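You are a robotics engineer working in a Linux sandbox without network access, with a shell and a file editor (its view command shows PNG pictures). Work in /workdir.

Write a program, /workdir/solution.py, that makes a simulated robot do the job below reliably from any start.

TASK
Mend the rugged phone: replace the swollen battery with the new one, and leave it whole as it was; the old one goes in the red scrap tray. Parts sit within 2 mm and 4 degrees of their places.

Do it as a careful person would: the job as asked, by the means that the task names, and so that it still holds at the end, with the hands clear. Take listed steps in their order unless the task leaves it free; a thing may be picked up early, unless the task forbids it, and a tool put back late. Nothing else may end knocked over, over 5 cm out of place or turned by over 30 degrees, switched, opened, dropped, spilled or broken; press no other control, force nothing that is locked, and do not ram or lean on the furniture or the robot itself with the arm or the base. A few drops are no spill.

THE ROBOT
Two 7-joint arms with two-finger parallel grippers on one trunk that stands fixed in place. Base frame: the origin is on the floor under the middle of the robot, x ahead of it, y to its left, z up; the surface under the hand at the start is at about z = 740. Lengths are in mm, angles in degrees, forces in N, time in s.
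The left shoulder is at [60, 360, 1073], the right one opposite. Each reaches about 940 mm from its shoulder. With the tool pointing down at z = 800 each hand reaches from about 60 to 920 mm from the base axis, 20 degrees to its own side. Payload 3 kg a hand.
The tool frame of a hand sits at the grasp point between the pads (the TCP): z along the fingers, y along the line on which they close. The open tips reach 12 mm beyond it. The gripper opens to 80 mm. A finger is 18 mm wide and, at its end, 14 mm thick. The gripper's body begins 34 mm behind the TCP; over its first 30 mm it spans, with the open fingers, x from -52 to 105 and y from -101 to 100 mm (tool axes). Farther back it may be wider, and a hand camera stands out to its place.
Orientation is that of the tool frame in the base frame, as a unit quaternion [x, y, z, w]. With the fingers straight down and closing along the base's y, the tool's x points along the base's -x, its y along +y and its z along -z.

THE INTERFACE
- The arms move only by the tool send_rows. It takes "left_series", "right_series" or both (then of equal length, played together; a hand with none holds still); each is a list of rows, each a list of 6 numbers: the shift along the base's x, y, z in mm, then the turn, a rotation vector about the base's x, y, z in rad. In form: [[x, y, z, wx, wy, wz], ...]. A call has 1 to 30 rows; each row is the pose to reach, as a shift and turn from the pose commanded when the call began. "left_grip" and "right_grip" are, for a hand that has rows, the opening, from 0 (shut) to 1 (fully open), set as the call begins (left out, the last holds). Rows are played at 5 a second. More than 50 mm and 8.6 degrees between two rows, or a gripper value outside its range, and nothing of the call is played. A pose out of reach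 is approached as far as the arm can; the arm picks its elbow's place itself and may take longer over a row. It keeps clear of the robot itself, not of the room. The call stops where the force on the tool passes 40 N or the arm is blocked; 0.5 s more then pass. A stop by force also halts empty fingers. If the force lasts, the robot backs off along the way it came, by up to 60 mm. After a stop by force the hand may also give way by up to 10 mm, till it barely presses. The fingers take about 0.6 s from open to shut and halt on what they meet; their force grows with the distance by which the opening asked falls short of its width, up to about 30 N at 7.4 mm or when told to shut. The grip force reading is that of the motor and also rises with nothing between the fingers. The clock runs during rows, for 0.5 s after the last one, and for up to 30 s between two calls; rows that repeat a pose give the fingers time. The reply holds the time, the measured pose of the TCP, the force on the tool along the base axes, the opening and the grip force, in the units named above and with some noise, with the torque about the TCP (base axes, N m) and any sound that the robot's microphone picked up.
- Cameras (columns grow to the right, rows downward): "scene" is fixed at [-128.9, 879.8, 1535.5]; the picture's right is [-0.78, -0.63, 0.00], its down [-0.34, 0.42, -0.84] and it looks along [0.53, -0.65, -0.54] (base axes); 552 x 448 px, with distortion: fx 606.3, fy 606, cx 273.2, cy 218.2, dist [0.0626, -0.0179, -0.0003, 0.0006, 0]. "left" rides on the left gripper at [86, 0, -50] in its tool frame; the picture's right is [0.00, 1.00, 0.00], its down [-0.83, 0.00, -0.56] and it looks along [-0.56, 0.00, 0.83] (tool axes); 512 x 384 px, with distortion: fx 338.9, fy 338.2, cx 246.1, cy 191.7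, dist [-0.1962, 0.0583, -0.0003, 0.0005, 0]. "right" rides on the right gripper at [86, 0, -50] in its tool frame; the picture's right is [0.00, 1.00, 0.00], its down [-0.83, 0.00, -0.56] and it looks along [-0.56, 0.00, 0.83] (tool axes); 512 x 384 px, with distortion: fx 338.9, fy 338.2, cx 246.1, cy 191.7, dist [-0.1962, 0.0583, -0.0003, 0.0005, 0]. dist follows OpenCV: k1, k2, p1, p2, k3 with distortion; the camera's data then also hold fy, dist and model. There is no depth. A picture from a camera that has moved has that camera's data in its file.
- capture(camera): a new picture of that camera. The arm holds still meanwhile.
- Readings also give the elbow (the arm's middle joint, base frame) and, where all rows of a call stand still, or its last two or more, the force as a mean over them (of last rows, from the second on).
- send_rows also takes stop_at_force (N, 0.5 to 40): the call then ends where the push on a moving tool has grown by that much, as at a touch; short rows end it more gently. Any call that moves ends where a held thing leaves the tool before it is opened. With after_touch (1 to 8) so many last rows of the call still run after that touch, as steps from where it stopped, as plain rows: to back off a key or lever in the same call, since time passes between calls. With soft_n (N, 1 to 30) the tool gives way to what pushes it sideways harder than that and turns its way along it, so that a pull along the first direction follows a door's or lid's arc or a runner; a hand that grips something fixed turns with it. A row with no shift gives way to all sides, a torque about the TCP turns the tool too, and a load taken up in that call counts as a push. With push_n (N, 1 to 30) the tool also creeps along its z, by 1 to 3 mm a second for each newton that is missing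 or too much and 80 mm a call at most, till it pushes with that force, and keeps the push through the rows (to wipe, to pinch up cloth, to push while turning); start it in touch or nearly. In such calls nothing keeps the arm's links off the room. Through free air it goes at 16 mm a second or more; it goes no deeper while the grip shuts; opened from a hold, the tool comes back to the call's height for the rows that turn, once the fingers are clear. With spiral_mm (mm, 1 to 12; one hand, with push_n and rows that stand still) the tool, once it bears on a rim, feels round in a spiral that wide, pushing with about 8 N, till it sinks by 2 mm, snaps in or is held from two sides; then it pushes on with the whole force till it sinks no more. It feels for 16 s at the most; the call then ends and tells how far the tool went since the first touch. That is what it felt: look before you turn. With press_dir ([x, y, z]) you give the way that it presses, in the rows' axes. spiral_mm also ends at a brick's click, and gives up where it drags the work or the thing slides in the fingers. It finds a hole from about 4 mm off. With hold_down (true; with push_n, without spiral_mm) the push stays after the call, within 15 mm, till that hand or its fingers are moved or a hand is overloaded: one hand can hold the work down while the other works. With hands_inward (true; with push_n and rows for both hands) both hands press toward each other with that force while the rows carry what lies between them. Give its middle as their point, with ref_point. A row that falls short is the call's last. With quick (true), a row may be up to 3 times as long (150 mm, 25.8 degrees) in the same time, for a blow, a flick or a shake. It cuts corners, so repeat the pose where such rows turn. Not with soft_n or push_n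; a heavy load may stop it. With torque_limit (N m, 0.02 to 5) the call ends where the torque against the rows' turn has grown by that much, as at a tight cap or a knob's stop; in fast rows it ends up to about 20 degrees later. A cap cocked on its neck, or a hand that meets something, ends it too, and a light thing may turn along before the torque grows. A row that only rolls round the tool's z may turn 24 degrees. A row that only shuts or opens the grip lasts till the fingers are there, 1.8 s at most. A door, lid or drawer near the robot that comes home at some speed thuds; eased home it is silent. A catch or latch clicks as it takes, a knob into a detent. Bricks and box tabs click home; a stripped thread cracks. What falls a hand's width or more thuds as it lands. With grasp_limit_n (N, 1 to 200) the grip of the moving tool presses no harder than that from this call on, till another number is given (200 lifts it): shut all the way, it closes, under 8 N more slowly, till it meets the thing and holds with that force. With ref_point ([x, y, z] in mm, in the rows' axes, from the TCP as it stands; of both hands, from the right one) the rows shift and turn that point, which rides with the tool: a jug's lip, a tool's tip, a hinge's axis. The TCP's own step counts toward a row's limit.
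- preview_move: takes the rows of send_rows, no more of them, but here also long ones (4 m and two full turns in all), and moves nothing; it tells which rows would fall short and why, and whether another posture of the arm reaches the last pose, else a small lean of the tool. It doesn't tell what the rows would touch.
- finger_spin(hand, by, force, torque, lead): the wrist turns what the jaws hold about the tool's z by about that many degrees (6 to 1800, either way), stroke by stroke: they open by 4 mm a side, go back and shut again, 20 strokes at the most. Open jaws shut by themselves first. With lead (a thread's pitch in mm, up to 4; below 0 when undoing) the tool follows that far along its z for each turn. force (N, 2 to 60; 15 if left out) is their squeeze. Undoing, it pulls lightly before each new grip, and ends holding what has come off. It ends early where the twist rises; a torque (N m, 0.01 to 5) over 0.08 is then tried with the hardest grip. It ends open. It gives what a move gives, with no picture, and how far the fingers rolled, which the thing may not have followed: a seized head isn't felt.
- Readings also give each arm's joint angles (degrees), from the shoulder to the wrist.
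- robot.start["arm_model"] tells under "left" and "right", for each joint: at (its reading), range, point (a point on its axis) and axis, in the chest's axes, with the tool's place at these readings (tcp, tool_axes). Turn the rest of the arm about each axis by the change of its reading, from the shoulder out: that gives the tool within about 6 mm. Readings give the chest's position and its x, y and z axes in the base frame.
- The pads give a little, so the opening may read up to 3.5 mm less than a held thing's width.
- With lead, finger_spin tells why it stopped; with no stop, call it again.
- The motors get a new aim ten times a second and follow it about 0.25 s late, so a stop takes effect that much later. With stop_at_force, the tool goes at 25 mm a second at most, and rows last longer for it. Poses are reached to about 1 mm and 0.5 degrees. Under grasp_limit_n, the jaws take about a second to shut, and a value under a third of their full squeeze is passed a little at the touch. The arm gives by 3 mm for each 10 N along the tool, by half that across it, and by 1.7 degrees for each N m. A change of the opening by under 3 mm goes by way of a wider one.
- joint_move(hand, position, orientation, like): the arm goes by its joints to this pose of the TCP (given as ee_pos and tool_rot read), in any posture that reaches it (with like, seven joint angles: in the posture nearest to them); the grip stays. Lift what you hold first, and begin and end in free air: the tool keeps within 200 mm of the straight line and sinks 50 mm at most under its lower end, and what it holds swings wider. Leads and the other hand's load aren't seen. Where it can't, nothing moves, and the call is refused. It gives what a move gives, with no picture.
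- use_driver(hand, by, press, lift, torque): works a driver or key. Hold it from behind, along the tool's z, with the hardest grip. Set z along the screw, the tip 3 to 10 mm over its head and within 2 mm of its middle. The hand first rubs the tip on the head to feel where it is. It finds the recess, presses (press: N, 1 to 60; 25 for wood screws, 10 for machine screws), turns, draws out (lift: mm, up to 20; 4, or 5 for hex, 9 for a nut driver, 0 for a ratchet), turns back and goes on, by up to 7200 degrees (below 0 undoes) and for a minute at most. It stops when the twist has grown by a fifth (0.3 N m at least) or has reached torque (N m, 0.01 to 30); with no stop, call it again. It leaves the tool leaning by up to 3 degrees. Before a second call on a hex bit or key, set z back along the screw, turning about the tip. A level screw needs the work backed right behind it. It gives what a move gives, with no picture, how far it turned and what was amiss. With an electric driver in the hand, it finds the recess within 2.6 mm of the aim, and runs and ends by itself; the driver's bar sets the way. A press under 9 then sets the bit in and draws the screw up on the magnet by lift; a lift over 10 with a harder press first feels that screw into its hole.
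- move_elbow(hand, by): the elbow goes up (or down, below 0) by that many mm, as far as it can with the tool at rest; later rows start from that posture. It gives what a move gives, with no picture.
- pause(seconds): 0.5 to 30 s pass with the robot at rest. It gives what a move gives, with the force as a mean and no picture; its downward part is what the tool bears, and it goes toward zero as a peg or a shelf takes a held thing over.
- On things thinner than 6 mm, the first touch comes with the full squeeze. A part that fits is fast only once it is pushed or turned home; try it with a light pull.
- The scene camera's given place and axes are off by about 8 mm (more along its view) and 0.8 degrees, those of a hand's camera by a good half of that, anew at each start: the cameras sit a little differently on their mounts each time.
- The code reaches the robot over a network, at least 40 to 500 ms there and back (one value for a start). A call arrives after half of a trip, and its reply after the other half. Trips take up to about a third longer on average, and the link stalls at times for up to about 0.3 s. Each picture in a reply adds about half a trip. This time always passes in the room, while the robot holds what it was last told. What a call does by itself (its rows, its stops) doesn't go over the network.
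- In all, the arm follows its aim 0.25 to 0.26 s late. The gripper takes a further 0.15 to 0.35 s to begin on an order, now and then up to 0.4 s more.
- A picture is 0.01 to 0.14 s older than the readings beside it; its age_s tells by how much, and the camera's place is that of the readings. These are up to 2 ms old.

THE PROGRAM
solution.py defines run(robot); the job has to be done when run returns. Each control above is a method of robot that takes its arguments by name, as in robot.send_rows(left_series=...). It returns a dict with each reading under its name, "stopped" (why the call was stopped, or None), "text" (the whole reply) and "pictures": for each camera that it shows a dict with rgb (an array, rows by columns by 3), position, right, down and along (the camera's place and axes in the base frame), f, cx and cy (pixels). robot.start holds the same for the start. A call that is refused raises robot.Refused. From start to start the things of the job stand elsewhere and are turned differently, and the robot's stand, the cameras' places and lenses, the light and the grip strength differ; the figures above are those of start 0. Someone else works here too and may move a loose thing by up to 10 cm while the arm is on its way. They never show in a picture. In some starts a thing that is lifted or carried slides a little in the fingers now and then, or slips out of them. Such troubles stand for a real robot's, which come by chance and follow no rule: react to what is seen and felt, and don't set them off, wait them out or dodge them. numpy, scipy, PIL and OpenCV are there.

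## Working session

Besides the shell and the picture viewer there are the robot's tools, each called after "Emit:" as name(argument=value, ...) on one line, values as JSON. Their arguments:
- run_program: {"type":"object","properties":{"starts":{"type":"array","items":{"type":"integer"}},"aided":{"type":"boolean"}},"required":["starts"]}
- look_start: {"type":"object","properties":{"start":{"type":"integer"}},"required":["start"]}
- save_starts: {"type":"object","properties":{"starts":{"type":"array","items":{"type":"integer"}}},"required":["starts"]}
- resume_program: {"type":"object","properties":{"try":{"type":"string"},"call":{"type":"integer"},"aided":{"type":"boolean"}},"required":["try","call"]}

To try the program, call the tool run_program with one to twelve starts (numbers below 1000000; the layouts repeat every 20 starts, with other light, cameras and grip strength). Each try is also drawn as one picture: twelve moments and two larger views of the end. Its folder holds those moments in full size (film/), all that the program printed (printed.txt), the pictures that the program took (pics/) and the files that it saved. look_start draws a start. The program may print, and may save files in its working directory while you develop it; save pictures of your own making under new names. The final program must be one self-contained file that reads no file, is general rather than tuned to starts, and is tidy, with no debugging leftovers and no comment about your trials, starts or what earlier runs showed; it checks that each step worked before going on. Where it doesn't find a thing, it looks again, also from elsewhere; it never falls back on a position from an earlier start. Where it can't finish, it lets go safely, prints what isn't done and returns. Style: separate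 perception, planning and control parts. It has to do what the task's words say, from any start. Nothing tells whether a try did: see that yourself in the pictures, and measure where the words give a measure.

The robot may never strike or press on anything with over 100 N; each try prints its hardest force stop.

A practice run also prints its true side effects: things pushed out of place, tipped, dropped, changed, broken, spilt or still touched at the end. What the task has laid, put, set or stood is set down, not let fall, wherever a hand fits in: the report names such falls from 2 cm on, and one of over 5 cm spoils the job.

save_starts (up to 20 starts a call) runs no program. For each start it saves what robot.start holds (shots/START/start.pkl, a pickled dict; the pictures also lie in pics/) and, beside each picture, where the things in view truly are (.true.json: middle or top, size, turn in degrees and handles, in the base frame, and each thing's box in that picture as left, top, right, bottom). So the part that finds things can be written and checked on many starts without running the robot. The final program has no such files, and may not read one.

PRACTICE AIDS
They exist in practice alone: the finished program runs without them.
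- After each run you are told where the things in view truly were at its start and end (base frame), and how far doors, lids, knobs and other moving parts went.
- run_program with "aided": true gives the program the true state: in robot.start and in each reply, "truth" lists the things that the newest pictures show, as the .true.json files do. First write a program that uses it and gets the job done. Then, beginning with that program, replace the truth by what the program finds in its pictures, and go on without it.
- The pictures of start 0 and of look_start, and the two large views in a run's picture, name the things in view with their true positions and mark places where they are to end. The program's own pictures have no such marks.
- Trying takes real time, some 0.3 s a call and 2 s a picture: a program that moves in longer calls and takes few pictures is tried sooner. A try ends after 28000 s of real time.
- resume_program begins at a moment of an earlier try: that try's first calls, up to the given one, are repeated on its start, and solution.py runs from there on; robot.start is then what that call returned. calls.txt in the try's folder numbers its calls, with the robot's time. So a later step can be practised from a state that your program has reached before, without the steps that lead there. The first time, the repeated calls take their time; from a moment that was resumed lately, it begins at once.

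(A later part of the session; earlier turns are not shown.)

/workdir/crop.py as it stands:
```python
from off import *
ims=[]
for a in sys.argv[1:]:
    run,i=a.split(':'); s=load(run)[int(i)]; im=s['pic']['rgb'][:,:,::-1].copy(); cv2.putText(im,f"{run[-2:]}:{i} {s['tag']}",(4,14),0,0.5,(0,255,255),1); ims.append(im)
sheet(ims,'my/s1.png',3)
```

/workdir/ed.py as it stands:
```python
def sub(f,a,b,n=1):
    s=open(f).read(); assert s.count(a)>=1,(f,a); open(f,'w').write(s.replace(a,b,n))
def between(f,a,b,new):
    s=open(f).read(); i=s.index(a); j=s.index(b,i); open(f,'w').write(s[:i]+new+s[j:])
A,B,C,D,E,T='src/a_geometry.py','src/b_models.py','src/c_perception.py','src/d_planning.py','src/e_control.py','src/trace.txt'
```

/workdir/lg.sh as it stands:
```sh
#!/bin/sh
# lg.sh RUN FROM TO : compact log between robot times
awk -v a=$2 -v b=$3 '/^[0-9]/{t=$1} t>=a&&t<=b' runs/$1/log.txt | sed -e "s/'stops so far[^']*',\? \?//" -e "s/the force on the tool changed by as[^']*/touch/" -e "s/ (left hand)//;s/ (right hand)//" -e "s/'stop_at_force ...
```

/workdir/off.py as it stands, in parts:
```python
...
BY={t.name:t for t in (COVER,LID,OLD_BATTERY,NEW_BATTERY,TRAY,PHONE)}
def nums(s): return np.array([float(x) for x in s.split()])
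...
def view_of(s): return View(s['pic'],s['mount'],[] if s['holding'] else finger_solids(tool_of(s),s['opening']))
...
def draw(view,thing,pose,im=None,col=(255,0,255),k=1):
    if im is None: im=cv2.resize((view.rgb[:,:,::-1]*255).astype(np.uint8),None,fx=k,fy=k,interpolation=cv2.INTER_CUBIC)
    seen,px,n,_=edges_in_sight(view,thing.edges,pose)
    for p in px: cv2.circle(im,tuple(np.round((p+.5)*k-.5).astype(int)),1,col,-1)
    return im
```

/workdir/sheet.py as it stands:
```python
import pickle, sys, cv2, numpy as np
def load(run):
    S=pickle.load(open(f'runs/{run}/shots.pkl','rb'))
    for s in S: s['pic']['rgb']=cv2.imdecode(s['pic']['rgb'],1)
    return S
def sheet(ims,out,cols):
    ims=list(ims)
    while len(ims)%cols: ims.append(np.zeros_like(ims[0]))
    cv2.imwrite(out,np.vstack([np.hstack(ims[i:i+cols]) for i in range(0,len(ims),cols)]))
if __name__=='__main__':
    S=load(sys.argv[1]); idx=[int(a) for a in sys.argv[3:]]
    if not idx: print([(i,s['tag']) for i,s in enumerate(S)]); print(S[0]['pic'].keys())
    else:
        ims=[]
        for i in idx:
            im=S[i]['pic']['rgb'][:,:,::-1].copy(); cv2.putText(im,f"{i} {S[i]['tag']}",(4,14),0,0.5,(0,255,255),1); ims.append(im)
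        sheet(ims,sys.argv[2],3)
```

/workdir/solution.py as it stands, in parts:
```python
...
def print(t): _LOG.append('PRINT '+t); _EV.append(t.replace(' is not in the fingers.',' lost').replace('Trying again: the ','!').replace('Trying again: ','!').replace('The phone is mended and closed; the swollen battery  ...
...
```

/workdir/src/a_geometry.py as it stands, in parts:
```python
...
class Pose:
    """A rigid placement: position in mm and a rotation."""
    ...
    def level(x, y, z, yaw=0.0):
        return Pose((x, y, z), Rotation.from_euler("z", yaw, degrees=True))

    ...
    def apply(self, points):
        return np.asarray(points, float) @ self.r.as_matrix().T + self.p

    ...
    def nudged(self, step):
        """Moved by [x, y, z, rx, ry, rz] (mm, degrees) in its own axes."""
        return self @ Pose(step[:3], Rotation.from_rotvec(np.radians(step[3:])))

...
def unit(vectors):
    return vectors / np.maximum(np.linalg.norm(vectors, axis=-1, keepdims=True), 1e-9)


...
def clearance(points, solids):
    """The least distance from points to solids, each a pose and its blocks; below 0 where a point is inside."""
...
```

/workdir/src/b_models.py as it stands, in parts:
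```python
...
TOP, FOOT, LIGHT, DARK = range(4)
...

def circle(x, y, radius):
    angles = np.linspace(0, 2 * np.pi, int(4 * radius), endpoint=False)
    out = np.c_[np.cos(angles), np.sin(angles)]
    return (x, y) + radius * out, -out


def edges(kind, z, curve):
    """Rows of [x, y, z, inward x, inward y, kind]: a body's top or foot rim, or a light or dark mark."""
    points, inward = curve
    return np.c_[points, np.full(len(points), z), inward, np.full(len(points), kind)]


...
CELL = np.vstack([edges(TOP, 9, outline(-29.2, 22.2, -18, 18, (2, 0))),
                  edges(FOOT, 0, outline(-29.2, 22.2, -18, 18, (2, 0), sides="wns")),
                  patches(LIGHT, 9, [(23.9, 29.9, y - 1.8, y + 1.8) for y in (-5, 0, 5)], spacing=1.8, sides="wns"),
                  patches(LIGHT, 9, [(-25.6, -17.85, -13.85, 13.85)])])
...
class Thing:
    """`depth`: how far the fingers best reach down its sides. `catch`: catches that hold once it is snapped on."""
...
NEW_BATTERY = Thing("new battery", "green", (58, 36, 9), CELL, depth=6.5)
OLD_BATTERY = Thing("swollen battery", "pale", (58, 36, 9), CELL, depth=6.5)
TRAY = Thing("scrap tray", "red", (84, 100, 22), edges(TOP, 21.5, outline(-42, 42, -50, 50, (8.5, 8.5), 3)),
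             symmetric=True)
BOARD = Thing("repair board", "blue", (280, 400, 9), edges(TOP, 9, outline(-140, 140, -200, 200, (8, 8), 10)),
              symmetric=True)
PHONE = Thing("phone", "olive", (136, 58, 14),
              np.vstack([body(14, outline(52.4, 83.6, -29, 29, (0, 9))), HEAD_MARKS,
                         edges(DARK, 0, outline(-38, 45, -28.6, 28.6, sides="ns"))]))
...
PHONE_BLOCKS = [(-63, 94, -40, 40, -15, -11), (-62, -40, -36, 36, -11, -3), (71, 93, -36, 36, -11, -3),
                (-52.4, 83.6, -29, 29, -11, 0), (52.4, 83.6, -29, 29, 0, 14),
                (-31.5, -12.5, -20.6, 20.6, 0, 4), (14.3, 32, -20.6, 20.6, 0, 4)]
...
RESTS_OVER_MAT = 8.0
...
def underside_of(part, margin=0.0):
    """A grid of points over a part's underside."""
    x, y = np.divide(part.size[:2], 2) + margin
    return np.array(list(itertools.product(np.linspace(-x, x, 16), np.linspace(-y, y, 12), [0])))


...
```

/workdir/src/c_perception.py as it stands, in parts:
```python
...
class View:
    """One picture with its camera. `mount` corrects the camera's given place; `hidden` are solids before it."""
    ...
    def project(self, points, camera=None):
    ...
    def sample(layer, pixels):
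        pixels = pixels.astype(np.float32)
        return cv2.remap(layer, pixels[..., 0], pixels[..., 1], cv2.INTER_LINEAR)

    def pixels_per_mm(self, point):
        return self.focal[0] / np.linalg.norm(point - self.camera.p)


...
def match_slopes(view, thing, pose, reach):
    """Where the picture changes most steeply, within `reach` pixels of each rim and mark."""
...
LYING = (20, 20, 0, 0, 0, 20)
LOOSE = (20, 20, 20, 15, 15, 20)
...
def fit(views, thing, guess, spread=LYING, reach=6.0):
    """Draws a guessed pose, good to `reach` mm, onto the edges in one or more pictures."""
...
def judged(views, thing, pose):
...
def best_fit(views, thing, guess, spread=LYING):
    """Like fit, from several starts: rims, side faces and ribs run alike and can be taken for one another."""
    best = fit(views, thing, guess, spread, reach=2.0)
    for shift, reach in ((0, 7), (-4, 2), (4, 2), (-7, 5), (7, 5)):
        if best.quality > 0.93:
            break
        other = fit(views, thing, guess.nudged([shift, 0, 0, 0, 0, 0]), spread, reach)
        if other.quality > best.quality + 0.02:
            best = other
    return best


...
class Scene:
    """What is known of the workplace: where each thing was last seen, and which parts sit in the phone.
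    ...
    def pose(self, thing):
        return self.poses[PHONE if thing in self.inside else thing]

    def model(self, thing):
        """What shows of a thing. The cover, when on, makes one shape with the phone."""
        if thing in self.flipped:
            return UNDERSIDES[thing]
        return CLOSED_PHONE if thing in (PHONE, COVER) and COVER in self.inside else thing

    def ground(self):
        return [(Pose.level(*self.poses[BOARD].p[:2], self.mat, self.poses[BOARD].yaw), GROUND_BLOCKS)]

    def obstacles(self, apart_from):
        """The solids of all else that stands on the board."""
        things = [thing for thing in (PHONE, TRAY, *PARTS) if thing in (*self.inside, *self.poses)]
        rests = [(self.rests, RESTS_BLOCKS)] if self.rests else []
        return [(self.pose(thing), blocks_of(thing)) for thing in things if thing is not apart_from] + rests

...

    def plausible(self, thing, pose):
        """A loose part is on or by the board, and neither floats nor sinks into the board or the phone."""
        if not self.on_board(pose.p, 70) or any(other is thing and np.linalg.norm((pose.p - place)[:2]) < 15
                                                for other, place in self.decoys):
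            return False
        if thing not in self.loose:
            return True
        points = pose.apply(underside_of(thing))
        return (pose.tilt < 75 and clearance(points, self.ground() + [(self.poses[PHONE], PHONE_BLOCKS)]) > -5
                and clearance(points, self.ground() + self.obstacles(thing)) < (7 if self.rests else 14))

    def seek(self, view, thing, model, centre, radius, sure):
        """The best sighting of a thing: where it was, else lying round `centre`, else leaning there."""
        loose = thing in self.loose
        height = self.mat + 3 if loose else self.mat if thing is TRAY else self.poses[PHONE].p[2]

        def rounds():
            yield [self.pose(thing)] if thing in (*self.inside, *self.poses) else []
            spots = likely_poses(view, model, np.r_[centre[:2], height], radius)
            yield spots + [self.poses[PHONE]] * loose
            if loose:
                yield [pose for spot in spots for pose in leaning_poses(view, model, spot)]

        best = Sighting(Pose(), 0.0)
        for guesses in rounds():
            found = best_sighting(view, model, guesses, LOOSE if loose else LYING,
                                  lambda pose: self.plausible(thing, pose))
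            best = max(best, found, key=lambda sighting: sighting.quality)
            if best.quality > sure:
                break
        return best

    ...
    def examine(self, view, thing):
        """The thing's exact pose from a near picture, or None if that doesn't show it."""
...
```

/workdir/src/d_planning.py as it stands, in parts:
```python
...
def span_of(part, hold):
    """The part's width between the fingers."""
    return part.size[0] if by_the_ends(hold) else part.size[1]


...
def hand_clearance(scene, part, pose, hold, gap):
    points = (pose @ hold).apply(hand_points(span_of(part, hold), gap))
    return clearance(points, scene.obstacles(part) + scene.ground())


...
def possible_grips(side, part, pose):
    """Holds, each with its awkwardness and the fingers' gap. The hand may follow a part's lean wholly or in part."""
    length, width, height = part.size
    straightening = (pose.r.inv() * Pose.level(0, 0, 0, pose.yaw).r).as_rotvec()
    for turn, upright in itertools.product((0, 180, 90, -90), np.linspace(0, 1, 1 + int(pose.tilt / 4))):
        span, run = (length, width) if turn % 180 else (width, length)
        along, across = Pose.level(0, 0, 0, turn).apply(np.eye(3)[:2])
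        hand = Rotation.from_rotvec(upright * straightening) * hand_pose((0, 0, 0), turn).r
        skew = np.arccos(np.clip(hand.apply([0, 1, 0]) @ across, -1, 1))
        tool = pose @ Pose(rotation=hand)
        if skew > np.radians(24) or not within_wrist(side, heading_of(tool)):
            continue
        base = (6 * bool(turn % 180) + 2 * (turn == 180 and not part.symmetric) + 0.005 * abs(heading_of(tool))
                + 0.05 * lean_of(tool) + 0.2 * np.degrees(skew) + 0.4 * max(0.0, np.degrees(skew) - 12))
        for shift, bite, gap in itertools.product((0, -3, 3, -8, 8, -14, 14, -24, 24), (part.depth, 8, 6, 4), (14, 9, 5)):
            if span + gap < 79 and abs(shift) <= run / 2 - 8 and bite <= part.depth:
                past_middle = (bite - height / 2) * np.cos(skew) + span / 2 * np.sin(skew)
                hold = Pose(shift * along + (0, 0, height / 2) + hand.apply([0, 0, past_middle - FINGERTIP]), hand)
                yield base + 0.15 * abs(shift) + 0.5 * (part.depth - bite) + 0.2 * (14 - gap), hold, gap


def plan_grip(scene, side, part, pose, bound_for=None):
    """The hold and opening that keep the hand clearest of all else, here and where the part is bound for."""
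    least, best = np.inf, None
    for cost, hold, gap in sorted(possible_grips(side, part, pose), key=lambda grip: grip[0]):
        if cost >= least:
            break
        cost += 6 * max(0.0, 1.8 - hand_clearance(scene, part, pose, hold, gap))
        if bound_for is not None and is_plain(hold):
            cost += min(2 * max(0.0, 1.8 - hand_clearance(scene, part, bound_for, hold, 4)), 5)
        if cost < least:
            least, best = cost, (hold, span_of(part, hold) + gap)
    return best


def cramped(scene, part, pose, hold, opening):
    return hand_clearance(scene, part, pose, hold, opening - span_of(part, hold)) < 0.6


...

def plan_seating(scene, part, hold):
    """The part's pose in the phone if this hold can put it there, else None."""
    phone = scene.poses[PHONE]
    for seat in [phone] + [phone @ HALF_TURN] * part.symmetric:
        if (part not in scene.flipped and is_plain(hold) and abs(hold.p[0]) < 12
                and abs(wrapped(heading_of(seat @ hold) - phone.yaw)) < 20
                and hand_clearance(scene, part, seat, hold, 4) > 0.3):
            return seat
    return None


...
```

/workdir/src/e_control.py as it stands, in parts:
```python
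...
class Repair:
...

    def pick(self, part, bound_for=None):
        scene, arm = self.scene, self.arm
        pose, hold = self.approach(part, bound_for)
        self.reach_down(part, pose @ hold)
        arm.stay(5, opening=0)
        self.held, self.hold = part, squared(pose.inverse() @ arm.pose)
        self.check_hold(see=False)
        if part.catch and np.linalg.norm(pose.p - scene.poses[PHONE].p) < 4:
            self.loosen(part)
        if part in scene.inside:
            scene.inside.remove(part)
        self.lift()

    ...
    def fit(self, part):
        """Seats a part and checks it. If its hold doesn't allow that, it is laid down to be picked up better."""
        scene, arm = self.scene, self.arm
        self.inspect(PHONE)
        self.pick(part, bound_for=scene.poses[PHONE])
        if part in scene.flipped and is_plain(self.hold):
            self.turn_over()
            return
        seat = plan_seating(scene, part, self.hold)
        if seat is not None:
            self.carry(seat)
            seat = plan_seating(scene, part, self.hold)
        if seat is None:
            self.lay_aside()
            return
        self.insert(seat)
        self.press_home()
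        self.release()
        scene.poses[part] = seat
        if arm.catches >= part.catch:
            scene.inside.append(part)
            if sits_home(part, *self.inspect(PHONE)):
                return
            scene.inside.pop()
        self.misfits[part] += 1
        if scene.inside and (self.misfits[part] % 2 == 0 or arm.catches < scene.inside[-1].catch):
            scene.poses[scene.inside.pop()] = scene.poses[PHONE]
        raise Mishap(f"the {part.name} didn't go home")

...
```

Emit:
run_program(starts=[101,102,103,106,107,108,109,110], aided=true)

```text
start 101: the program ran to its end; ended at 361 s after 228 calls; force stops 0; side effects: none; picture: runs/027_start101/film.png
truly, at the start (base frame, mm): new battery middle [403.0, 45.0, 762.0], turned -90.0 degrees; phone back cover middle [467.0, -75.0, 771.0], turned -90.0 degrees; scrap red top [401.0, -210.0, 753.0], turned -90.0 degrees; red scrap tray middle [401.0, -210.0, 760.0], turned -90.0 degrees; rugged phone middle [483.0, -75.0, 766.0], turned -90.0 degrees; phone repair board middle [473.0, -75.0, 750.0], turned -90.0 degrees; red staff t-shirt middle [402.0, 431.0, 782.0]; rugged phone leaflet middle [773.0, -88.0, 873.0], turned -97.0 degrees
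truly, at the end (base frame, mm): phone back cover middle [467.0, -76.0, 771.0], turned -90.0 degrees; swollen battery middle [404.0, -210.0, 758.0], turned -90.0 degrees; scrap red top [401.0, -210.0, 753.0], turned -90.0 degrees; red staff t-shirt middle [402.0, 431.0, 782.0]
DROP back #12 | !back cover lost | DROP seal #17 | !seal lid lost | DROP new  #32 | !new battery lost | DROP new  #40 | slid new  [0.2 -6.1 0.0] | DROP back #53 | !back cover lost | OK cpu 46

start 102: the program ran to its end; ended at 382 s after 244 calls; force stops 0; side effects: none; picture: runs/027_start102/film.png
truly, at the start (base frame, mm): new battery middle [453.0, 245.0, 762.0], turned -90.0 degrees; phone back cover middle [517.0, 125.0, 771.0], turned -90.0 degrees; scrap red top [451.0, -10.0, 753.0], turned -90.0 degrees; red scrap tray middle [451.0, -10.0, 760.0], turned -90.0 degrees; red staff t-shirt middle [452.0, 631.0, 782.0]; rugged phone middle [533.0, 125.0, 766.0], turned -90.0 degrees; phone repair board middle [523.0, 125.0, 750.0], turned -90.0 degrees; rugged phone leaflet middle [796.0, 225.0, 873.0], turned -90.0 degrees
truly, at the end (base frame, mm): phone back cover middle [517.0, 127.0, 771.0], turned -90.0 degrees; swollen battery middle [461.0, -7.0, 758.0], turned -90.0 degrees; red staff t-shirt middle [452.0, 631.0, 782.0]
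slid back [-0.0 -3.2 0.0] | DROP seal #17 | !seal lid lost | DROP seal #21 | !seal lid lost | slid seal ? | slid seal ? | DROP swol #33 | !swollen battery lost | DROP new  #43 | !new battery lost | OK cpu 80

start 103: the program ran to its end; ended at 426 s after 256 calls; force stops 0; side effects: none; picture: runs/027_start103/film.png
truly, at the start (base frame, mm): new battery middle [453.0, 95.0, 762.0], turned -90.0 degrees; phone back cover middle [517.0, -25.0, 771.0], turned -90.0 degrees; scrap red top [451.0, -160.0, 753.0], turned -90.0 degrees; red scrap tray middle [451.0, -160.0, 760.0], turned -90.0 degrees; rugged phone leaflet middle [796.0, 75.0, 873.0], turned -87.0 degrees; rugged phone middle [533.0, -25.0, 766.0], turned -90.0 degrees; red staff t-shirt middle [452.0, 481.0, 782.0]; phone repair board middle [523.0, -25.0, 750.0], turned -90.0 degrees
truly, at the end (base frame, mm): phone back cover middle [517.0, -25.0, 771.0], turned -90.0 degrees; swollen battery middle [457.0, -149.0, 758.0], turned -90.0 degrees; scrap red top [451.0, -160.0, 753.0], turned -90.0 degrees; red staff t-shirt middle [452.0, 481.0, 782.0]
DROP seal #17 | !seal lid lost | DROP swol #24 | !swollen battery lost | DROP swol #30 | !swollen battery lost | DROP new  #36 | !new battery lost | DROP new  #43 | !new battery lost | OK cpu 54

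start 106: the program ran to its end; ended at 2037 s after 1515 calls; force stops 0; side effects: none; picture: runs/027_start106/film.png
truly, at the start (base frame, mm): new battery middle [503.0, 195.0, 762.0], turned -90.0 degrees; phone back cover middle [567.0, 75.0, 771.0], turned -90.0 degrees; scrap red top [557.0, -24.0, 753.0], turned 100.0 degrees; red staff t-shirt middle [502.0, 581.0, 782.0]; red scrap tray middle [557.0, -24.0, 760.0], turned 100.0 degrees; rugged phone middle [583.0, 75.0, 766.0], turned -90.0 degrees; phone repair board middle [573.0, 75.0, 750.0], turned -90.0 degrees; rugged phone leaflet middle [905.0, 54.0, 873.0], turned -87.0 degrees
truly, at the end (base frame, mm): inner seal lid middle [567.0, 75.0, 770.0], turned -90.0 degrees; phone back cover middle [588.0, 175.0, 756.0], turned -90.0 degrees; swollen battery middle [557.0, -25.0, 758.0], turned -79.0 degrees; scrap red top [557.0, -24.0, 753.0], turned 100.0 degrees; red staff t-shirt middle [502.0, 581.0, 782.0]
DROP back #12 | !back cover lost | DROP swol #24 | !swollen battery lost | spiral | DROP back #47 | !back cover lost | Stopped: too much went wrong. Still to do: fit the back cover. cpu 213

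start 107: the program ran to its end; ended at 433 s after 281 calls; force stops 0; side effects: none; picture: runs/027_start107/film.png
truly, at the start (base frame, mm): new battery middle [403.0, 95.0, 762.0], turned -90.0 degrees; phone back cover middle [467.0, -25.0, 771.0], turned -90.0 degrees; scrap red top [401.0, -160.0, 753.0], turned -90.0 degrees; rugged phone leaflet middle [779.0, 90.0, 873.0], turned -77.0 degrees; rugged phone middle [483.0, -25.0, 766.0], turned -90.0 degrees; phone repair board middle [473.0, -25.0, 750.0], turned -90.0 degrees; red scrap tray middle [401.0, -160.0, 760.0], turned -90.0 degrees
truly, at the end (base frame, mm): phone back cover middle [467.0, -26.0, 771.0], turned -90.0 degrees; swollen battery middle [401.0, -159.0, 758.0], turned -90.0 degrees; scrap red top [401.0, -160.0, 753.0], turned -90.0 degrees; red staff t-shirt middle [402.0, 481.0, 782.0]
DROP swol #23 | !swollen battery lost | DROP swol #29 | !swollen battery lost | DROP new  #40 | !new battery lost | spiral | DROP seal #54 | !seal lid lost | slid seal [-0.3 -3.1 -0.0] | unconfirmed back #66 | DROP back #71 | !back cover lost | OK cpu 60

start 108: the program ran to its end; ended at 839 s after 290 calls; force stops 0; side effects: none; picture: runs/027_start108/film.png
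truly, at the start (base frame, mm): new battery middle [403.0, 45.0, 762.0], turned -90.0 degrees; phone back cover middle [467.0, -75.0, 771.0], turned -90.0 degrees; scrap red top [401.0, -210.0, 753.0], turned -90.0 degrees; red scrap tray middle [401.0, -210.0, 760.0], turned -90.0 degrees; rugged phone leaflet middle [758.0, -19.0, 873.0], turned -97.0 degrees; rugged phone middle [483.0, -75.0, 766.0], turned -90.0 degrees; phone repair board middle [473.0, -75.0, 750.0], turned -90.0 degrees; red staff t-shirt middle [402.0, 431.0, 782.0]
truly, at the end (base frame, mm): new battery middle [403.0, 45.0, 762.0], turned -90.0 degrees; inner seal lid middle [517.0, 15.0, 755.0], turned -90.0 degrees; phone back cover middle [509.0, -152.0, 758.0], turned -81.0 degrees; swollen battery middle [468.0, -86.0, 772.0], turned -87.0 degrees; scrap red top [401.0, -210.0, 753.0], turned -90.0 degrees; red staff t-shirt middle [402.0, 431.0, 782.0]
Traceback (most recent call last):
  File "solution.py", line 1597, in run
    try: _run(robot)
         ~~~~^^^^^^^
  File "solution.py", line 1532, in run
    repair.work()
    ~~~~~~~~~~~^^
  File "solution.py", line 1508, in work
    self.survey([TRAY] + scene.loose)
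    ~~~~~~~~~~~^^^^^^^^^^^^^^^^^^^^^^
  File "solution.py", line 1138, in survey
    for view in self.overviews():
                ~~~~~~~~~~~~~~^^
  File "solution.py", line 1134, in overviews
    yield self.arm.look()[0]
          ~~~~~~~~~~~~~^^
  File "solution.py", line 1558, in _l
    if 450<_time.process_time() and 'CPU CAP' not in _EV: _EV.append('CPU CAP'); raise KeyError('cap')
                                                                                 ^^^^^^^^^^^^^^^^^^^^^
KeyError: 'cap'

DROP back #12 | !back cover lost | DROP back #17 | !back cover lost | DROP swol #28 | !swollen battery lost | !fingers met something beside the swollen battery. | shove swol [20 2 0] #42 | unconfirmed swol #44 | unconfirmed swol #46 | !swollen battery lost | unconfirmed swol #55 | unconfirmed swol #57 | !swollen battery lost | unconfirmed swol #63 | !swollen battery lost | !fingers met something beside the swollen battery. | shove swol None #89 | unconfirmed swol #90 | !swollen battery lost | CPU CAP cpu 450

start 109: the program ran to its end; ended at 377 s after 233 calls; force stops 0; side effects: none; picture: runs/027_start109/film.png
truly, at the start (base frame, mm): new battery middle [453.0, 245.0, 762.0], turned -90.0 degrees; phone back cover middle [517.0, 125.0, 771.0], turned -90.0 degrees; scrap red top [580.0, 228.0, 753.0], turned -8.0 degrees; rugged phone middle [533.0, 125.0, 766.0], turned -90.0 degrees; phone repair board middle [523.0, 125.0, 750.0], turned -90.0 degrees; red scrap tray middle [580.0, 228.0, 760.0], turned -8.0 degrees; rugged phone leaflet middle [848.0, 173.0, 873.0], turned -94.0 degrees; red staff t-shirt middle [452.0, 631.0, 782.0]
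truly, at the end (base frame, mm): phone back cover middle [517.0, 126.0, 771.0], turned -90.0 degrees; swollen battery middle [581.0, 227.0, 758.0], turned 171.0 degrees; scrap red top [580.0, 228.0, 753.0], turned -8.0 degrees
DROP back #12 | !back cover lost | slid back ? | slid back ? | DROP seal #41 | !seal lid lost | DROP seal #47 | !seal lid lost | spiral | OK cpu 70

start 110: the program ran to its end; ended at 786 s after 374 calls; force stops 0; side effects: none; picture: runs/027_start110/film.png
truly, at the start (base frame, mm): new battery middle [453.0, 195.0, 762.0], turned -90.0 degrees; phone back cover middle [517.0, 75.0, 771.0], turned -90.0 degrees; scrap red top [451.0, -60.0, 753.0], turned -90.0 degrees; red scrap tray middle [451.0, -60.0, 760.0], turned -90.0 degrees; rugged phone middle [533.0, 75.0, 766.0], turned -90.0 degrees; phone repair board middle [523.0, 75.0, 750.0], turned -90.0 degrees; rugged phone leaflet middle [875.0, 112.0, 873.0], turned -89.0 degrees; red staff t-shirt middle [452.0, 581.0, 782.0]
truly, at the end (base frame, mm): phone back cover middle [517.0, 75.0, 771.0], turned -90.0 degrees; swollen battery middle [451.0, -59.0, 758.0], turned 91.0 degrees; scrap red top [451.0, -60.0, 753.0], turned -90.0 degrees; red staff t-shirt middle [452.0, 581.0, 782.0]
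DROP back #11 | !back cover lost | DROP swol #28 | !swollen battery lost | DROP swol #42 | !swollen battery lost | unconfirmed swol #52 | slid swol [0.3 -3.9 -1.7] | DROP new  #69 | !new battery lost | DROP new  #82 | !new battery lost | slid seal [0.4 -4.2 -0.0] | OK cpu 214
```

```bash
cd /workdir; ./lg.sh 027_start106 0 10000 400 | grep -E "STEP|#(4[7-9]|5[0-9]|6[0-2]) " | grep -v "^[0-9]" | cut -c1-170 | sed -n '12,36p'; echo; ./lg.sh 027_start108 0 10000 400 | grep -E "#(2[89]|3[0-9]|4[0-7]) " | grep -v "^[0-9]" | cut -c1-130; python crop.py 027_start106:48 027_start106:55 027_start108:28 027_start108:29 027_start108:42 027_start108:43
```

```text
STEP ('check', 'back cover')
   #49   examine back cover [588.0 173.4 748.2] yaw 0.4 tilt 0.0 q=0.91
STEP ('fit', 'back cover')
   #50   examine phone [567.8 74.6 763.2] yaw 0.8 tilt 0.0 q=0.98
   #51   examine back cover [588.0 173.3 748.2] yaw 0.4 tilt 0.0 q=0.90
   #52   confirm back cover [588.4 173.6 748.2] yaw 0.4 tilt 0.0 q=0.90
   #53   hold back cover change [-0.2 -0.6 0.6 -0.0 -0.0 0.2] part [590.4 172.4 787.2] yaw 0.6 tilt 0.3 q=0.88
   #54   hold back cover change [-0.0 -0.0 0.0 -0.0 0.0 -0.0] part [588.1 174.6 786.3] yaw 0.6 tilt 0.5 q=0.88
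   #55   examine back cover [585.8 175.3 748.2] yaw 0.7 tilt 0.0 q=0.91
STEP ('fit', 'back cover')
   #56   examine phone [567.6 74.6 763.2] yaw 0.8 tilt 0.0 q=0.98
   #57   examine back cover [586.1 175.3 748.2] yaw 0.7 tilt 0.0 q=0.91
   #58   confirm back cover [586.1 175.1 748.2] yaw 0.7 tilt 0.0 q=0.95
   #59   hold back cover change [-0.2 -0.6 0.8 -0.0 0.0 0.3] part [586.0 175.7 786.4] yaw 1.0 tilt 0.1 q=0.85
   #60   hold back cover change [0.0 0.0 0.0 0.0 -0.0 0.1] part [587.8 174.3 785.3] yaw 1.0 tilt 0.1 q=0.84
   #61   examine back cover [588.9 173.0 748.2] yaw 1.0 tilt 0.0 q=0.91
STEP ('fit', 'back cover')
   #62   examine phone [567.6 74.7 763.2] yaw 0.8 tilt 0.0 q=0.99
STEP ('fit', 'back cover')
STEP ('fit', 'back cover')
STEP ('fit', 'back cover')
STEP ('fit', 'back cover')
STEP ('fit', 'back cover')
STEP ('fit', 'back cover')
STEP ('fit', 'back cover')

   #28   survey scrap tray [402.0 -209.4 748.1] yaw 0.4 tilt 0.0; back cover [509.0 -151.4 749.8] yaw 8.9 tilt 3.3; seal lid [517.
   #29   examine swollen battery None q=0.00
   #30   survey swollen battery [464.4 -76.8 775.3] yaw 0.3 tilt 9.1
   #31   examine swollen battery [464.0 -78.5 766.8] yaw 0.1 tilt 1.1 q=0.74
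   #32   examine scrap tray [401.9 -209.6 748.1] yaw 0.3 tilt 0.0 q=0.93
   #33   examine swollen battery [463.7 -78.6 767.0] yaw 0.2 tilt 0.9 q=0.73
   #34   confirm swollen battery [462.9 -79.2 768.2] yaw 2.1 tilt 1.6 q=0.63
   #35   survey scrap tray [401.9 -209.6 748.1] yaw 0.3 tilt 0.0; back cover [509.0 -151.4 749.8] yaw 8.9 tilt 3.3; seal lid [517.
   #36   examine swollen battery None q=0.00
   #37   survey swollen battery [466.2 -76.6 767.4] yaw 5.4 tilt 7.5
   #38   examine swollen battery None q=0.00
   #39   examine swollen battery None q=0.00
   #40   examine swollen battery [464.2 -82.5 767.4] yaw 5.4 tilt 0.3 q=0.86
   #41   examine scrap tray [402.1 -209.5 748.1] yaw 0.3 tilt 0.0 q=0.90
   #42   examine swollen battery [458.8 -82.4 777.9] yaw -175.0 tilt 20.4 q=0.73
   #43   examine swollen battery [461.8 -81.7 774.6] yaw 2.0 tilt 10.2 q=0.88
   #44   confirm swollen battery None q=0.00
   #45   examine swollen battery [461.1 -81.4 775.5] yaw 1.9 tilt 10.6 q=0.81
   #46   confirm swollen battery None q=0.00
   #47   survey scrap tray [402.1 -209.5 748.1] yaw 0.3 tilt 0.0; back cover [509.0 -151.4 749.8] yaw 8.9 tilt 3.3; seal lid [517.
```

View /workdir/my/s1.png

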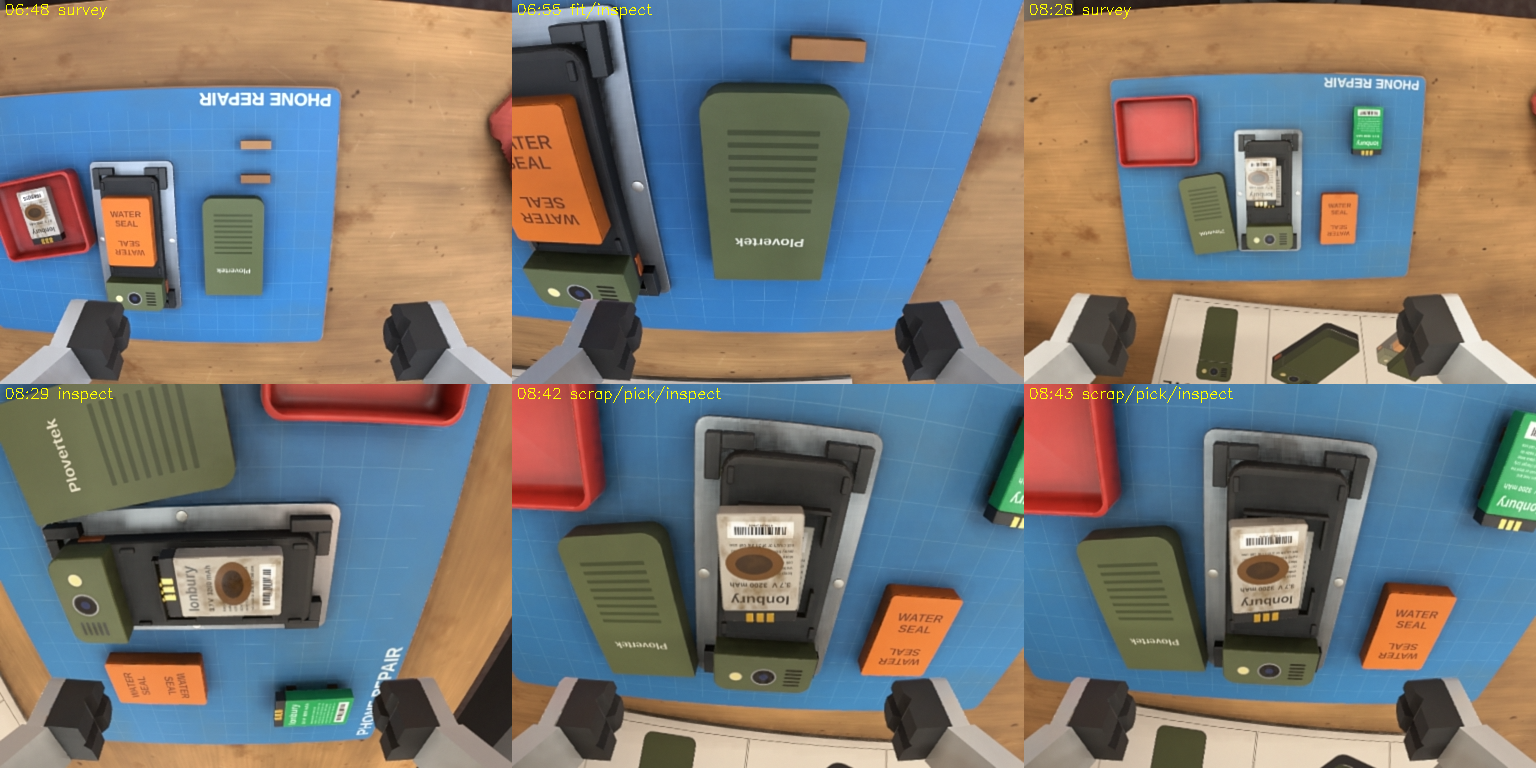

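```bash
cd /workdir; grep -E "grip|examine scrap|survey" runs/027_start106/log.txt | grep -v "^[0-9]" | head -22 | cut -c1-150; cat > f3.py <<'E'
from off import *
S=load('027_start108'); ims=[]
for i,p in ((29,(464,-78.5,767,0)),(33,(464,-78.5,767,0)),(40,(464,-82.5,767,5)),(42,(464,-82.5,767,5)),(43,(468,-86,767,3)),(45,(468,-86,767,3))):
    v=view_of(S[i]); p=Pose.level(*p); s=best_fit([v],OLD_BATTERY,p,LOOSE); s2=best_fit([v],OLD_BATTERY,p,LYING); print(i,s.pose.p.round(1),round(s.pose.tilt,1),round(s.quality,2),s2.pose.p.round(1),round(s2.quality,2))
    im=draw(v,OLD_BATTERY,s2.pose,k=3); c=(v.project(p.p)*3).astype(int); ims.append(cv2.getRectSubPix(im,(500,480),tuple(map(float,c))))
sheet(ims,'my/s1.png',3)
E
python f3.py
```

```text
   survey scrap tray [558.2 -22.5 748.2] yaw 10.2 tilt 0.0; new battery [503.3 198.7 749.3] yaw 0.1 tilt 2.0
   examine scrap tray [557.5 -24.1 748.2] yaw 10.6 tilt 0.0 q=0.93
   grip back cover [0.0 0.0 22.2] head 0 open 72 lean 0 tool 0 clear 3.0
   PIC 12 survey c=1
   survey scrap tray [557.5 -24.1 748.2] yaw 10.6 tilt 0.0; back cover [595.3 138.4 751.1] yaw 1.8 tilt 10.5; new battery [503.5 194.5 756.2] yaw 0.7 
   grip seal lid [0.0 0.0 14.7] head 0 open 55 lean 0 tool 0 clear 2.5
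   examine scrap tray [557.5 -24.0 748.2] yaw 10.6 tilt 0.0 q=0.92
   grip swollen battery [0.0 0.0 14.7] head 0 open 50 lean 0 tool 0 clear 2.5
   PIC 24 survey c=0
   survey scrap tray [557.5 -24.0 748.2] yaw 10.6 tilt 0.0; back cover [626.0 226.5 748.2] yaw -2.0 tilt 0.0; seal lid [658.6 -16.3 748.2] yaw 0.9 til
   grip new battery [0.0 0.0 14.7] head 0 open 50 lean 0 tool 0 clear 3.2
   grip seal lid [0.0 0.0 14.7] head 0 open 60 lean 0 tool 0 clear 2.5
   grip back cover [-14.0 0.0 15.7] head 0 open 72 lean 0 tool 0 clear 3.5
   PIC 47 survey c=1
   survey scrap tray [557.5 -24.0 748.2] yaw 10.6 tilt 0.0; back cover MISSING; swollen battery [557.1 -26.1 752.2] yaw 11.2 tilt 0.0
   PIC 48 survey c=1
   survey back cover [588.4 175.0 748.2] yaw 0.4 tilt 0.2
   grip back cover [-14.0 0.0 15.7] head 0 open 72 lean 0 tool 0 clear 3.5
   grip back cover [-14.0 0.0 15.7] head 0 open 72 lean 0 tool 0 clear 3.5
   grip back cover [-14.0 0.0 15.7] head 0 open 72 lean 0 tool 0 clear 3.5
   grip back cover [-14.0 0.0 15.7] head 0 open 72 lean 0 tool 0 clear 3.5
   grip back cover [-14.0 0.0 15.7] head 0 open 72 lean 0 tool 0 clear 3.5
29 [463.1 -78.  766.9] 1.2 0.43 [463. -78. 767.] 0.44
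33 [463.7 -78.6 767. ] 0.8 0.73 [463.5 -78.6 767. ] 0.72
40 [464.2 -82.5 767.4] 0.3 0.86 [464.4 -82.4 767. ] 0.86
42 [464.8 -82.5 767.4] 0.6 0.76 [464.9 -82.5 767. ] 0.75
43 [461.9 -81.7 774.6] 10.1 0.89 [468.3 -81.1 767. ] 0.6
45 [461.1 -81.4 775.5] 10.5 0.81 [468.2 -81.  767. ] 0.57
```

View /workdir/my/s1.png

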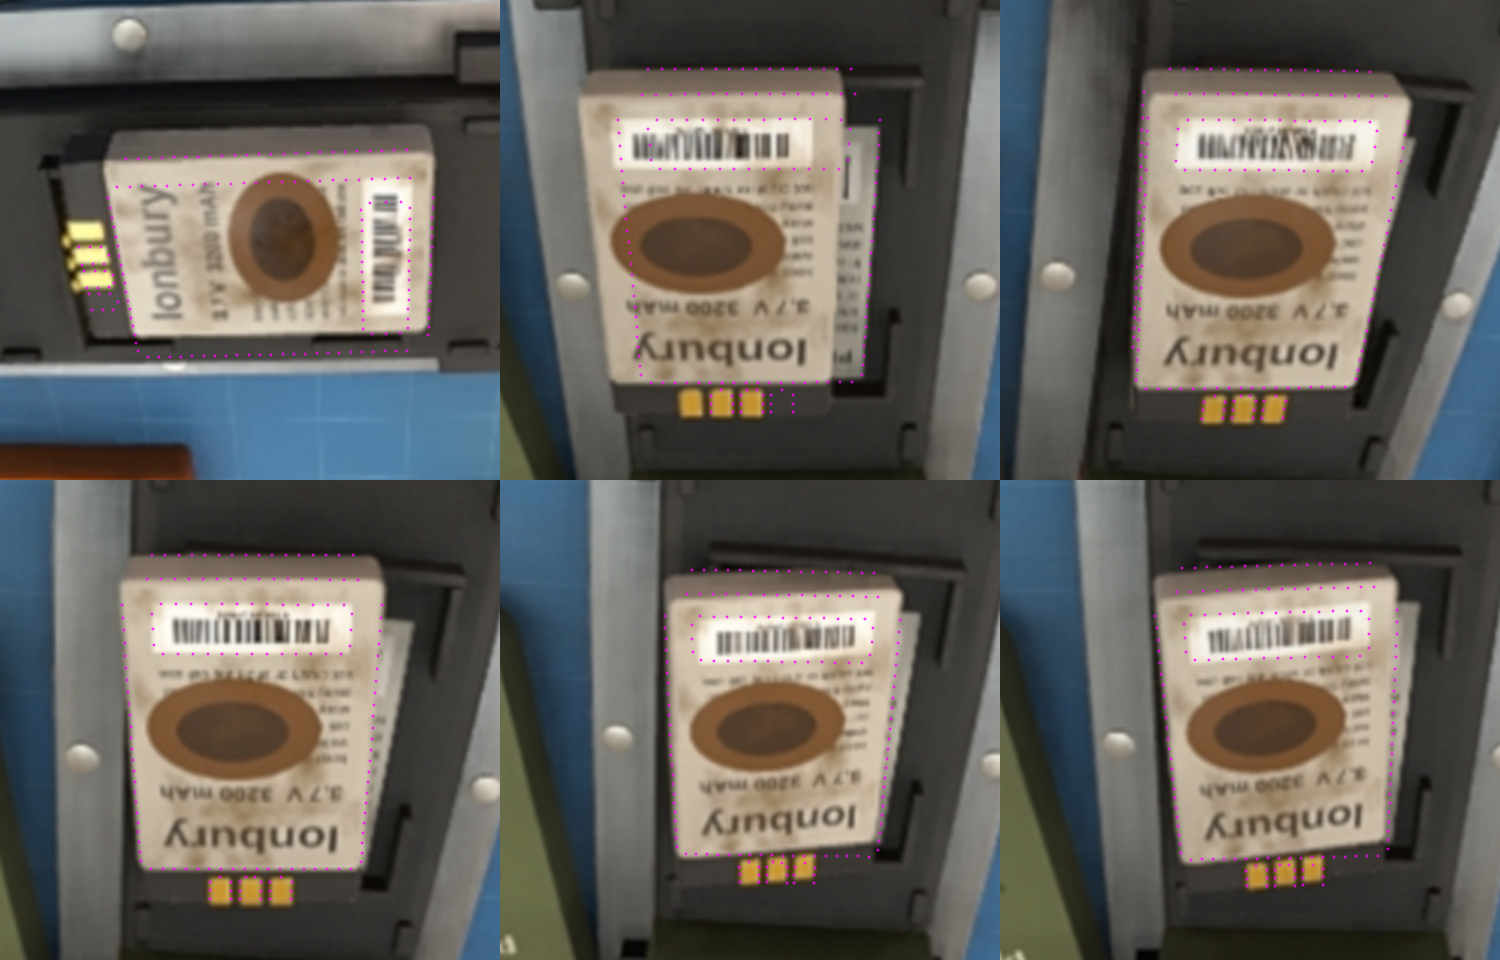

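```bash
cd /workdir; grep grip runs/019_start46/log.txt | cut -c1-120; cat > f4.py <<'E'
from off import *
ims=[]
for run in ('027_start101','027_start102','027_start106','027_start109'):
    S=load(run); L=open(f'runs/{run}/log.txt').read().split('\n')
    for k,l in enumerate(L):
        m=re.match(r'   confirm swollen battery \[(.*?)\] yaw (\S+)',l)
        if m: i=int(L[k-1].split()[1]); p=Pose.level(*nums(m[1]),float(m[2])); break
    v=view_of(S[i]); y,x=np.meshgrid(np.arange(-22,22,.125),np.arange(-32,32,.125))
    im=(View.sample(v.rgb,v.project(p.apply(np.stack([x,y,0*x+9],-1))))[:,:,::-1]*255).astype(np.uint8).copy()
    h=cv2.cvtColor(im,cv2.COLOR_BGR2HSV); mk=((h[...,1]>125)|(h[...,2]<0.5*np.median(h[100:400,60:300,2])))&(abs(x+2)<14)&(abs(y)<17.6)
    mk=cv2.morphologyEx(mk.astype(np.uint8),cv2.MORPH_OPEN,np.ones((13,13)))
    c=max(cv2.findContours(mk,0,1)[0],key=cv2.contourArea); e=cv2.fitEllipse(c); cv2.ellipse(im,e,(0,255,0),1)
    print(run,'centre x,y',round(e[0][1]/8-32,1),round(e[0][0]/8-22,1),np.round(np.array(e[1])/16,1),round(e[2]))
    ims.append(im)
sheet(ims,'my/s1.png',4)
E
python f4.py
```

```text
   grip back cover [-8.0 0.0 14.2] head 0 open 62 clear 1.7
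   grip seal lid [0.0 0.0 14.2] head 0 open 54 clear 2.0
   grip swollen battery [0.0 0.0 14.7] head 0 open 44 clear 2.5
   grip new battery [0.0 0.0 14.7] head 0 open 44 clear 4.8
   grip seal lid [0.0 0.0 14.2] head 0 open 54 clear 2.0
   grip back cover [-3.0 0.0 14.2] head 0 open 62 clear 2.0
   grip back cover [-3.0 0.0 14.2] head 0 open 62 clear 2.0
027_start101 centre x,y -4.8 -2.6 [ 8.7 12.5] 91
027_start102 centre x,y -4.8 -2.6 [ 8.6 12.5] 92
027_start106 centre x,y -11.7 0.2 [0.9 1.5] 90
027_start109 centre x,y -6.2 -4.3 [ 6.4 10.1] 78
```

View /workdir/my/s1.png

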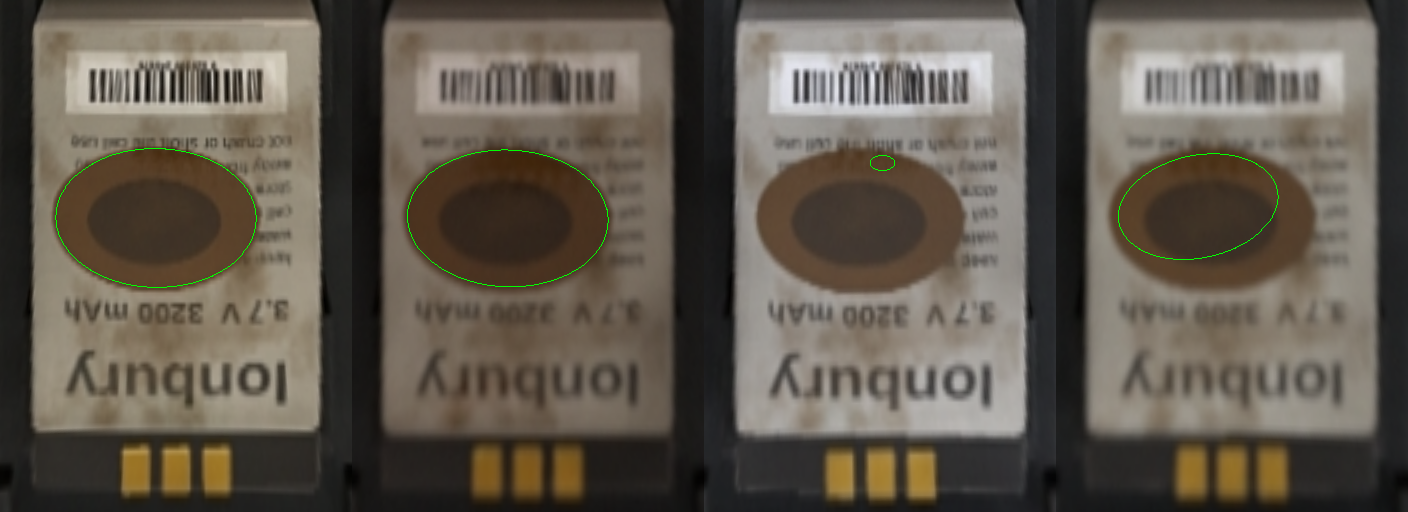

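```bash
cd /workdir; python - <<'E'
from ed import *
between(B,"def circle(","def edges(",'''def oval(x, y, radii):
    radii = np.broadcast_to(radii, 2)
    angles = np.linspace(0, 2 * np.pi, int(2 * radii.sum()), endpoint=False)
    out = np.c_[np.cos(angles), np.sin(angles)]
    return (x, y) + radii * out, -unit(out / radii)


''')
sub(B,"circle(","oval(",9)
sub(B,'''OLD_BATTERY = Thing("swollen battery", "pale", (58, 36, 9), CELL, depth=6.5)''','''OLD_BATTERY = Thing("swollen battery", "pale", (58, 36, 9),
                    np.vstack([CELL, edges(DARK, 9, oval(-4.6, -2.6, (8.8, 12.8)))]), depth=6.5)''')
sub(C,"def plausible(self, thing, pose):","def plausible(self, view, thing, pose):")
sub(C,"self.plausible(thing, pose)","self.plausible(view, thing, pose)")
between(C,"        points = pose.apply(underside_of(thing))\n        return (pose.tilt < 75","    def seek(",'''        points, doubt = pose.apply(underside_of(thing)), 2 + 4 / view.pixels_per_mm(pose.p)
        solids = self.ground() + self.obstacles(thing)
        return (pose.tilt < 75 and clearance(points, self.ground() + [(self.poses[PHONE], PHONE_BLOCKS)]) > -doubt
                and clearance(points, solids) < doubt + RESTS_OVER_MAT * (self.rests is None))

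''')
between(C,"    for shift, reach in ((0, 7)","        if other.quality > best.quality + 0.02",'''    for x, y, reach in ((0, 0, 7), (-4, 0, 2), (4, 0, 2), (-7, 0, 5), (7, 0, 5), (0, -5, 2), (0, 5, 2)):
        if best.quality > 0.93:
            break
        other = fit(views, thing, guess.nudged([x, y, 0, 0, 0, 0]), spread, reach)
''')
sub(D,"0.5 * (part.depth - bite)","0.8 * (part.depth - bite)")
between(D,"def plan_grip(","def cramped(",'''def plan_grip(scene, side, part, pose, to_seat=False):
    """The hold and opening that keep the hand clearest of all else, here and, if so asked, at the part's seat."""
    least, best = np.inf, None
    for cost, hold, gap in sorted(possible_grips(side, part, pose), key=lambda grip: grip[0]):
        if cost >= least:
            break
        cost += 6 * max(0.0, 1.8 - hand_clearance(scene, part, pose, hold, gap))
        if to_seat and cost < least:
            seat = plan_seating(scene, part, hold, room=1.3)
            cost += 8 * (seat is None)
        if cost < least:
            least, best = cost, (hold, span_of(part, hold) + gap)
    return best


''')
sub(D,"def plan_seating(scene, part, hold):","def plan_seating(scene, part, hold, room=0.0):")
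sub(D,"abs(hold.p[0]) < 12\n","abs(hold.p[0]) < 7 + 0.11 * part.size[0] - room\n")
sub(D,"hold, 4) > 0.3):","hold, 4) > room):")
sub(E,"bound_for=None","to_seat=False"); sub(E,"bound_for=scene.poses[PHONE]","to_seat=True"); sub(E,"bound_for","to_seat",9)
sub(T,"bound_for=None","to_seat=False"); sub(T,"bound_for","to_seat",9)
E
cat >> off.py <<'E'
def scene_at(run,upto):
    """scene as the log knew it before picture `upto`"""
    sc=Scene(); sc.inside=[]; sc.rests=None
    for l in open(f'runs/{run}/log.txt'):
        if l.startswith('   PIC') and int(l.split()[1])>=upto: break
        m=re.match(r'   (?:examine|confirm|mount \[.*?\]) (.*?) \[(.*?)\] yaw (\S+) tilt (\S+)',l)
        if m:
            t=BY[m[1]]; sc.poses[t]=Pose.level(*nums(m[2]),float(m[3]))
            if t is NEW_BATTERY and sc.rests is None: sc.rests=sc.poses[t]
    p=sc.poses[PHONE]; sc.poses[BOARD]=Pose.level(p.p[0]+6,p.p[1],740,0)
    return sc
def ps(p): return 'None' if p is None else f'{p.p.round(1)} yaw {p.yaw:.1f} tilt {p.tilt:.1f}'
E
cat > f5.py <<'E'
from off import *
run='027_start108'; S=load(run)
for i in (29,31,33,34,36,38,39,40,42,43,44,45,46):
    sc=scene_at(run,i); sc.poses[OLD_BATTERY]=Pose.level(466,-80,780); v=view_of(S[i]); t=time.process_time()
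    p=sc.examine(v,OLD_BATTERY); print(i,ps(p),p and round(judged([v],sc.model(OLD_BATTERY),p).quality,2),bool(sc.flipped),round(time.process_time()-t,1))
E
python f5.py
```

```text
29 None None False 20.1
31 [464.3 -83.8 766.3] yaw 0.5 tilt 0.9 0.71 False 11.5
33 [463.9 -83.6 766.6] yaw 0.3 tilt 0.8 0.71 False 9.3
34 [463.1 -83.8 768. ] yaw 0.5 tilt 0.1 0.77 False 11.7
36 None None False 23.8
38 None None False 20.4
39 None None False 19.1
40 [464.4 -82.3 767.1] yaw 5.3 tilt 0.6 0.83 False 10.9
42 None None False 20.8
43 [461.5 -81.7 774.6] yaw 2.0 tilt 9.8 0.8 False 11.3
44 None None False 20.5
45 [460.9 -81.4 775.5] yaw 1.7 tilt 10.7 0.75 False 10.3
46 None None False 17.6
```

```bash
cd /workdir; cat > f6.py <<'E'
from off import *
run='027_start108'; S=load(run); ims=[]
for i,g in ((29,(464,-83.5,767,0)),(42,(464.4,-82.4,767,5)),(43,None),(44,None),(36,(464.4,-82.4,767,5)),(38,(464.4,-82.4,767,5))):
    sc=scene_at(run,i); sc.poses[OLD_BATTERY]=Pose.level(466,-80,780); v=view_of(S[i])
    s=sc.seek(v,OLD_BATTERY,OLD_BATTERY,np.array([466,-80,780.]),130,.85); print(i,'seek',ps(s.pose),round(s.quality,2))
    if g: s=best_fit([v],OLD_BATTERY,Pose.level(*g),LOOSE); print('   from truth',ps(s.pose),round(s.quality,2),sc.plausible(v,OLD_BATTERY,s.pose))
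    mt=match_slopes(v,OLD_BATTERY,s.pose,2*max(.4*v.pixels_per_mm(s.pose.p),1)); ok=mt.found&(abs(mt.offsets)<max(.4*v.pixels_per_mm(s.pose.p),1))
    k=3 if i!=44 else 2
    im=cv2.resize((v.rgb[:,:,::-1]*255).astype(np.uint8),None,fx=k,fy=k,interpolation=cv2.INTER_CUBIC)
    for p,o in zip(mt.pixels,ok): cv2.circle(im,tuple(np.round((p+.5)*k-.5).astype(int)),2,(0,255,0) if o else (0,0,255),-1)
    c=(v.project(s.pose.p)*k).astype(int); ims.append(cv2.getRectSubPix(im,(500,480),tuple(map(float,c))))
sheet(ims,'my/s1.png',3)
E
python f6.py
```

```text
29 seek [469.  -82.7 784. ] yaw -100.2 tilt 35.4 0.49
   from truth [463.1 -83.1 767.5] yaw -0.3 tilt 1.1 0.85 True
42 seek [465.1 -81.2 780.1] yaw 179.6 tilt 37.6 0.49
   from truth [464.9 -82.5 767.2] yaw 5.2 tilt 0.5 0.78 True
43 seek [461.5 -81.7 774.6] yaw 2.0 tilt 9.8 0.8
44 seek [453.3 -79.9 774.3] yaw 94.2 tilt 28.5 0.33
36 seek [460.7 -81.6 775.7] yaw 2.2 tilt 12.9 0.56
   from truth [465.2 -82.4 767.2] yaw 5.2 tilt 0.4 0.78 True
38 seek [463.  -81.  769.2] yaw -2.1 tilt 11.9 0.52
   from truth [464.8 -82.8 766.6] yaw 5.3 tilt 0.6 0.74 True
```

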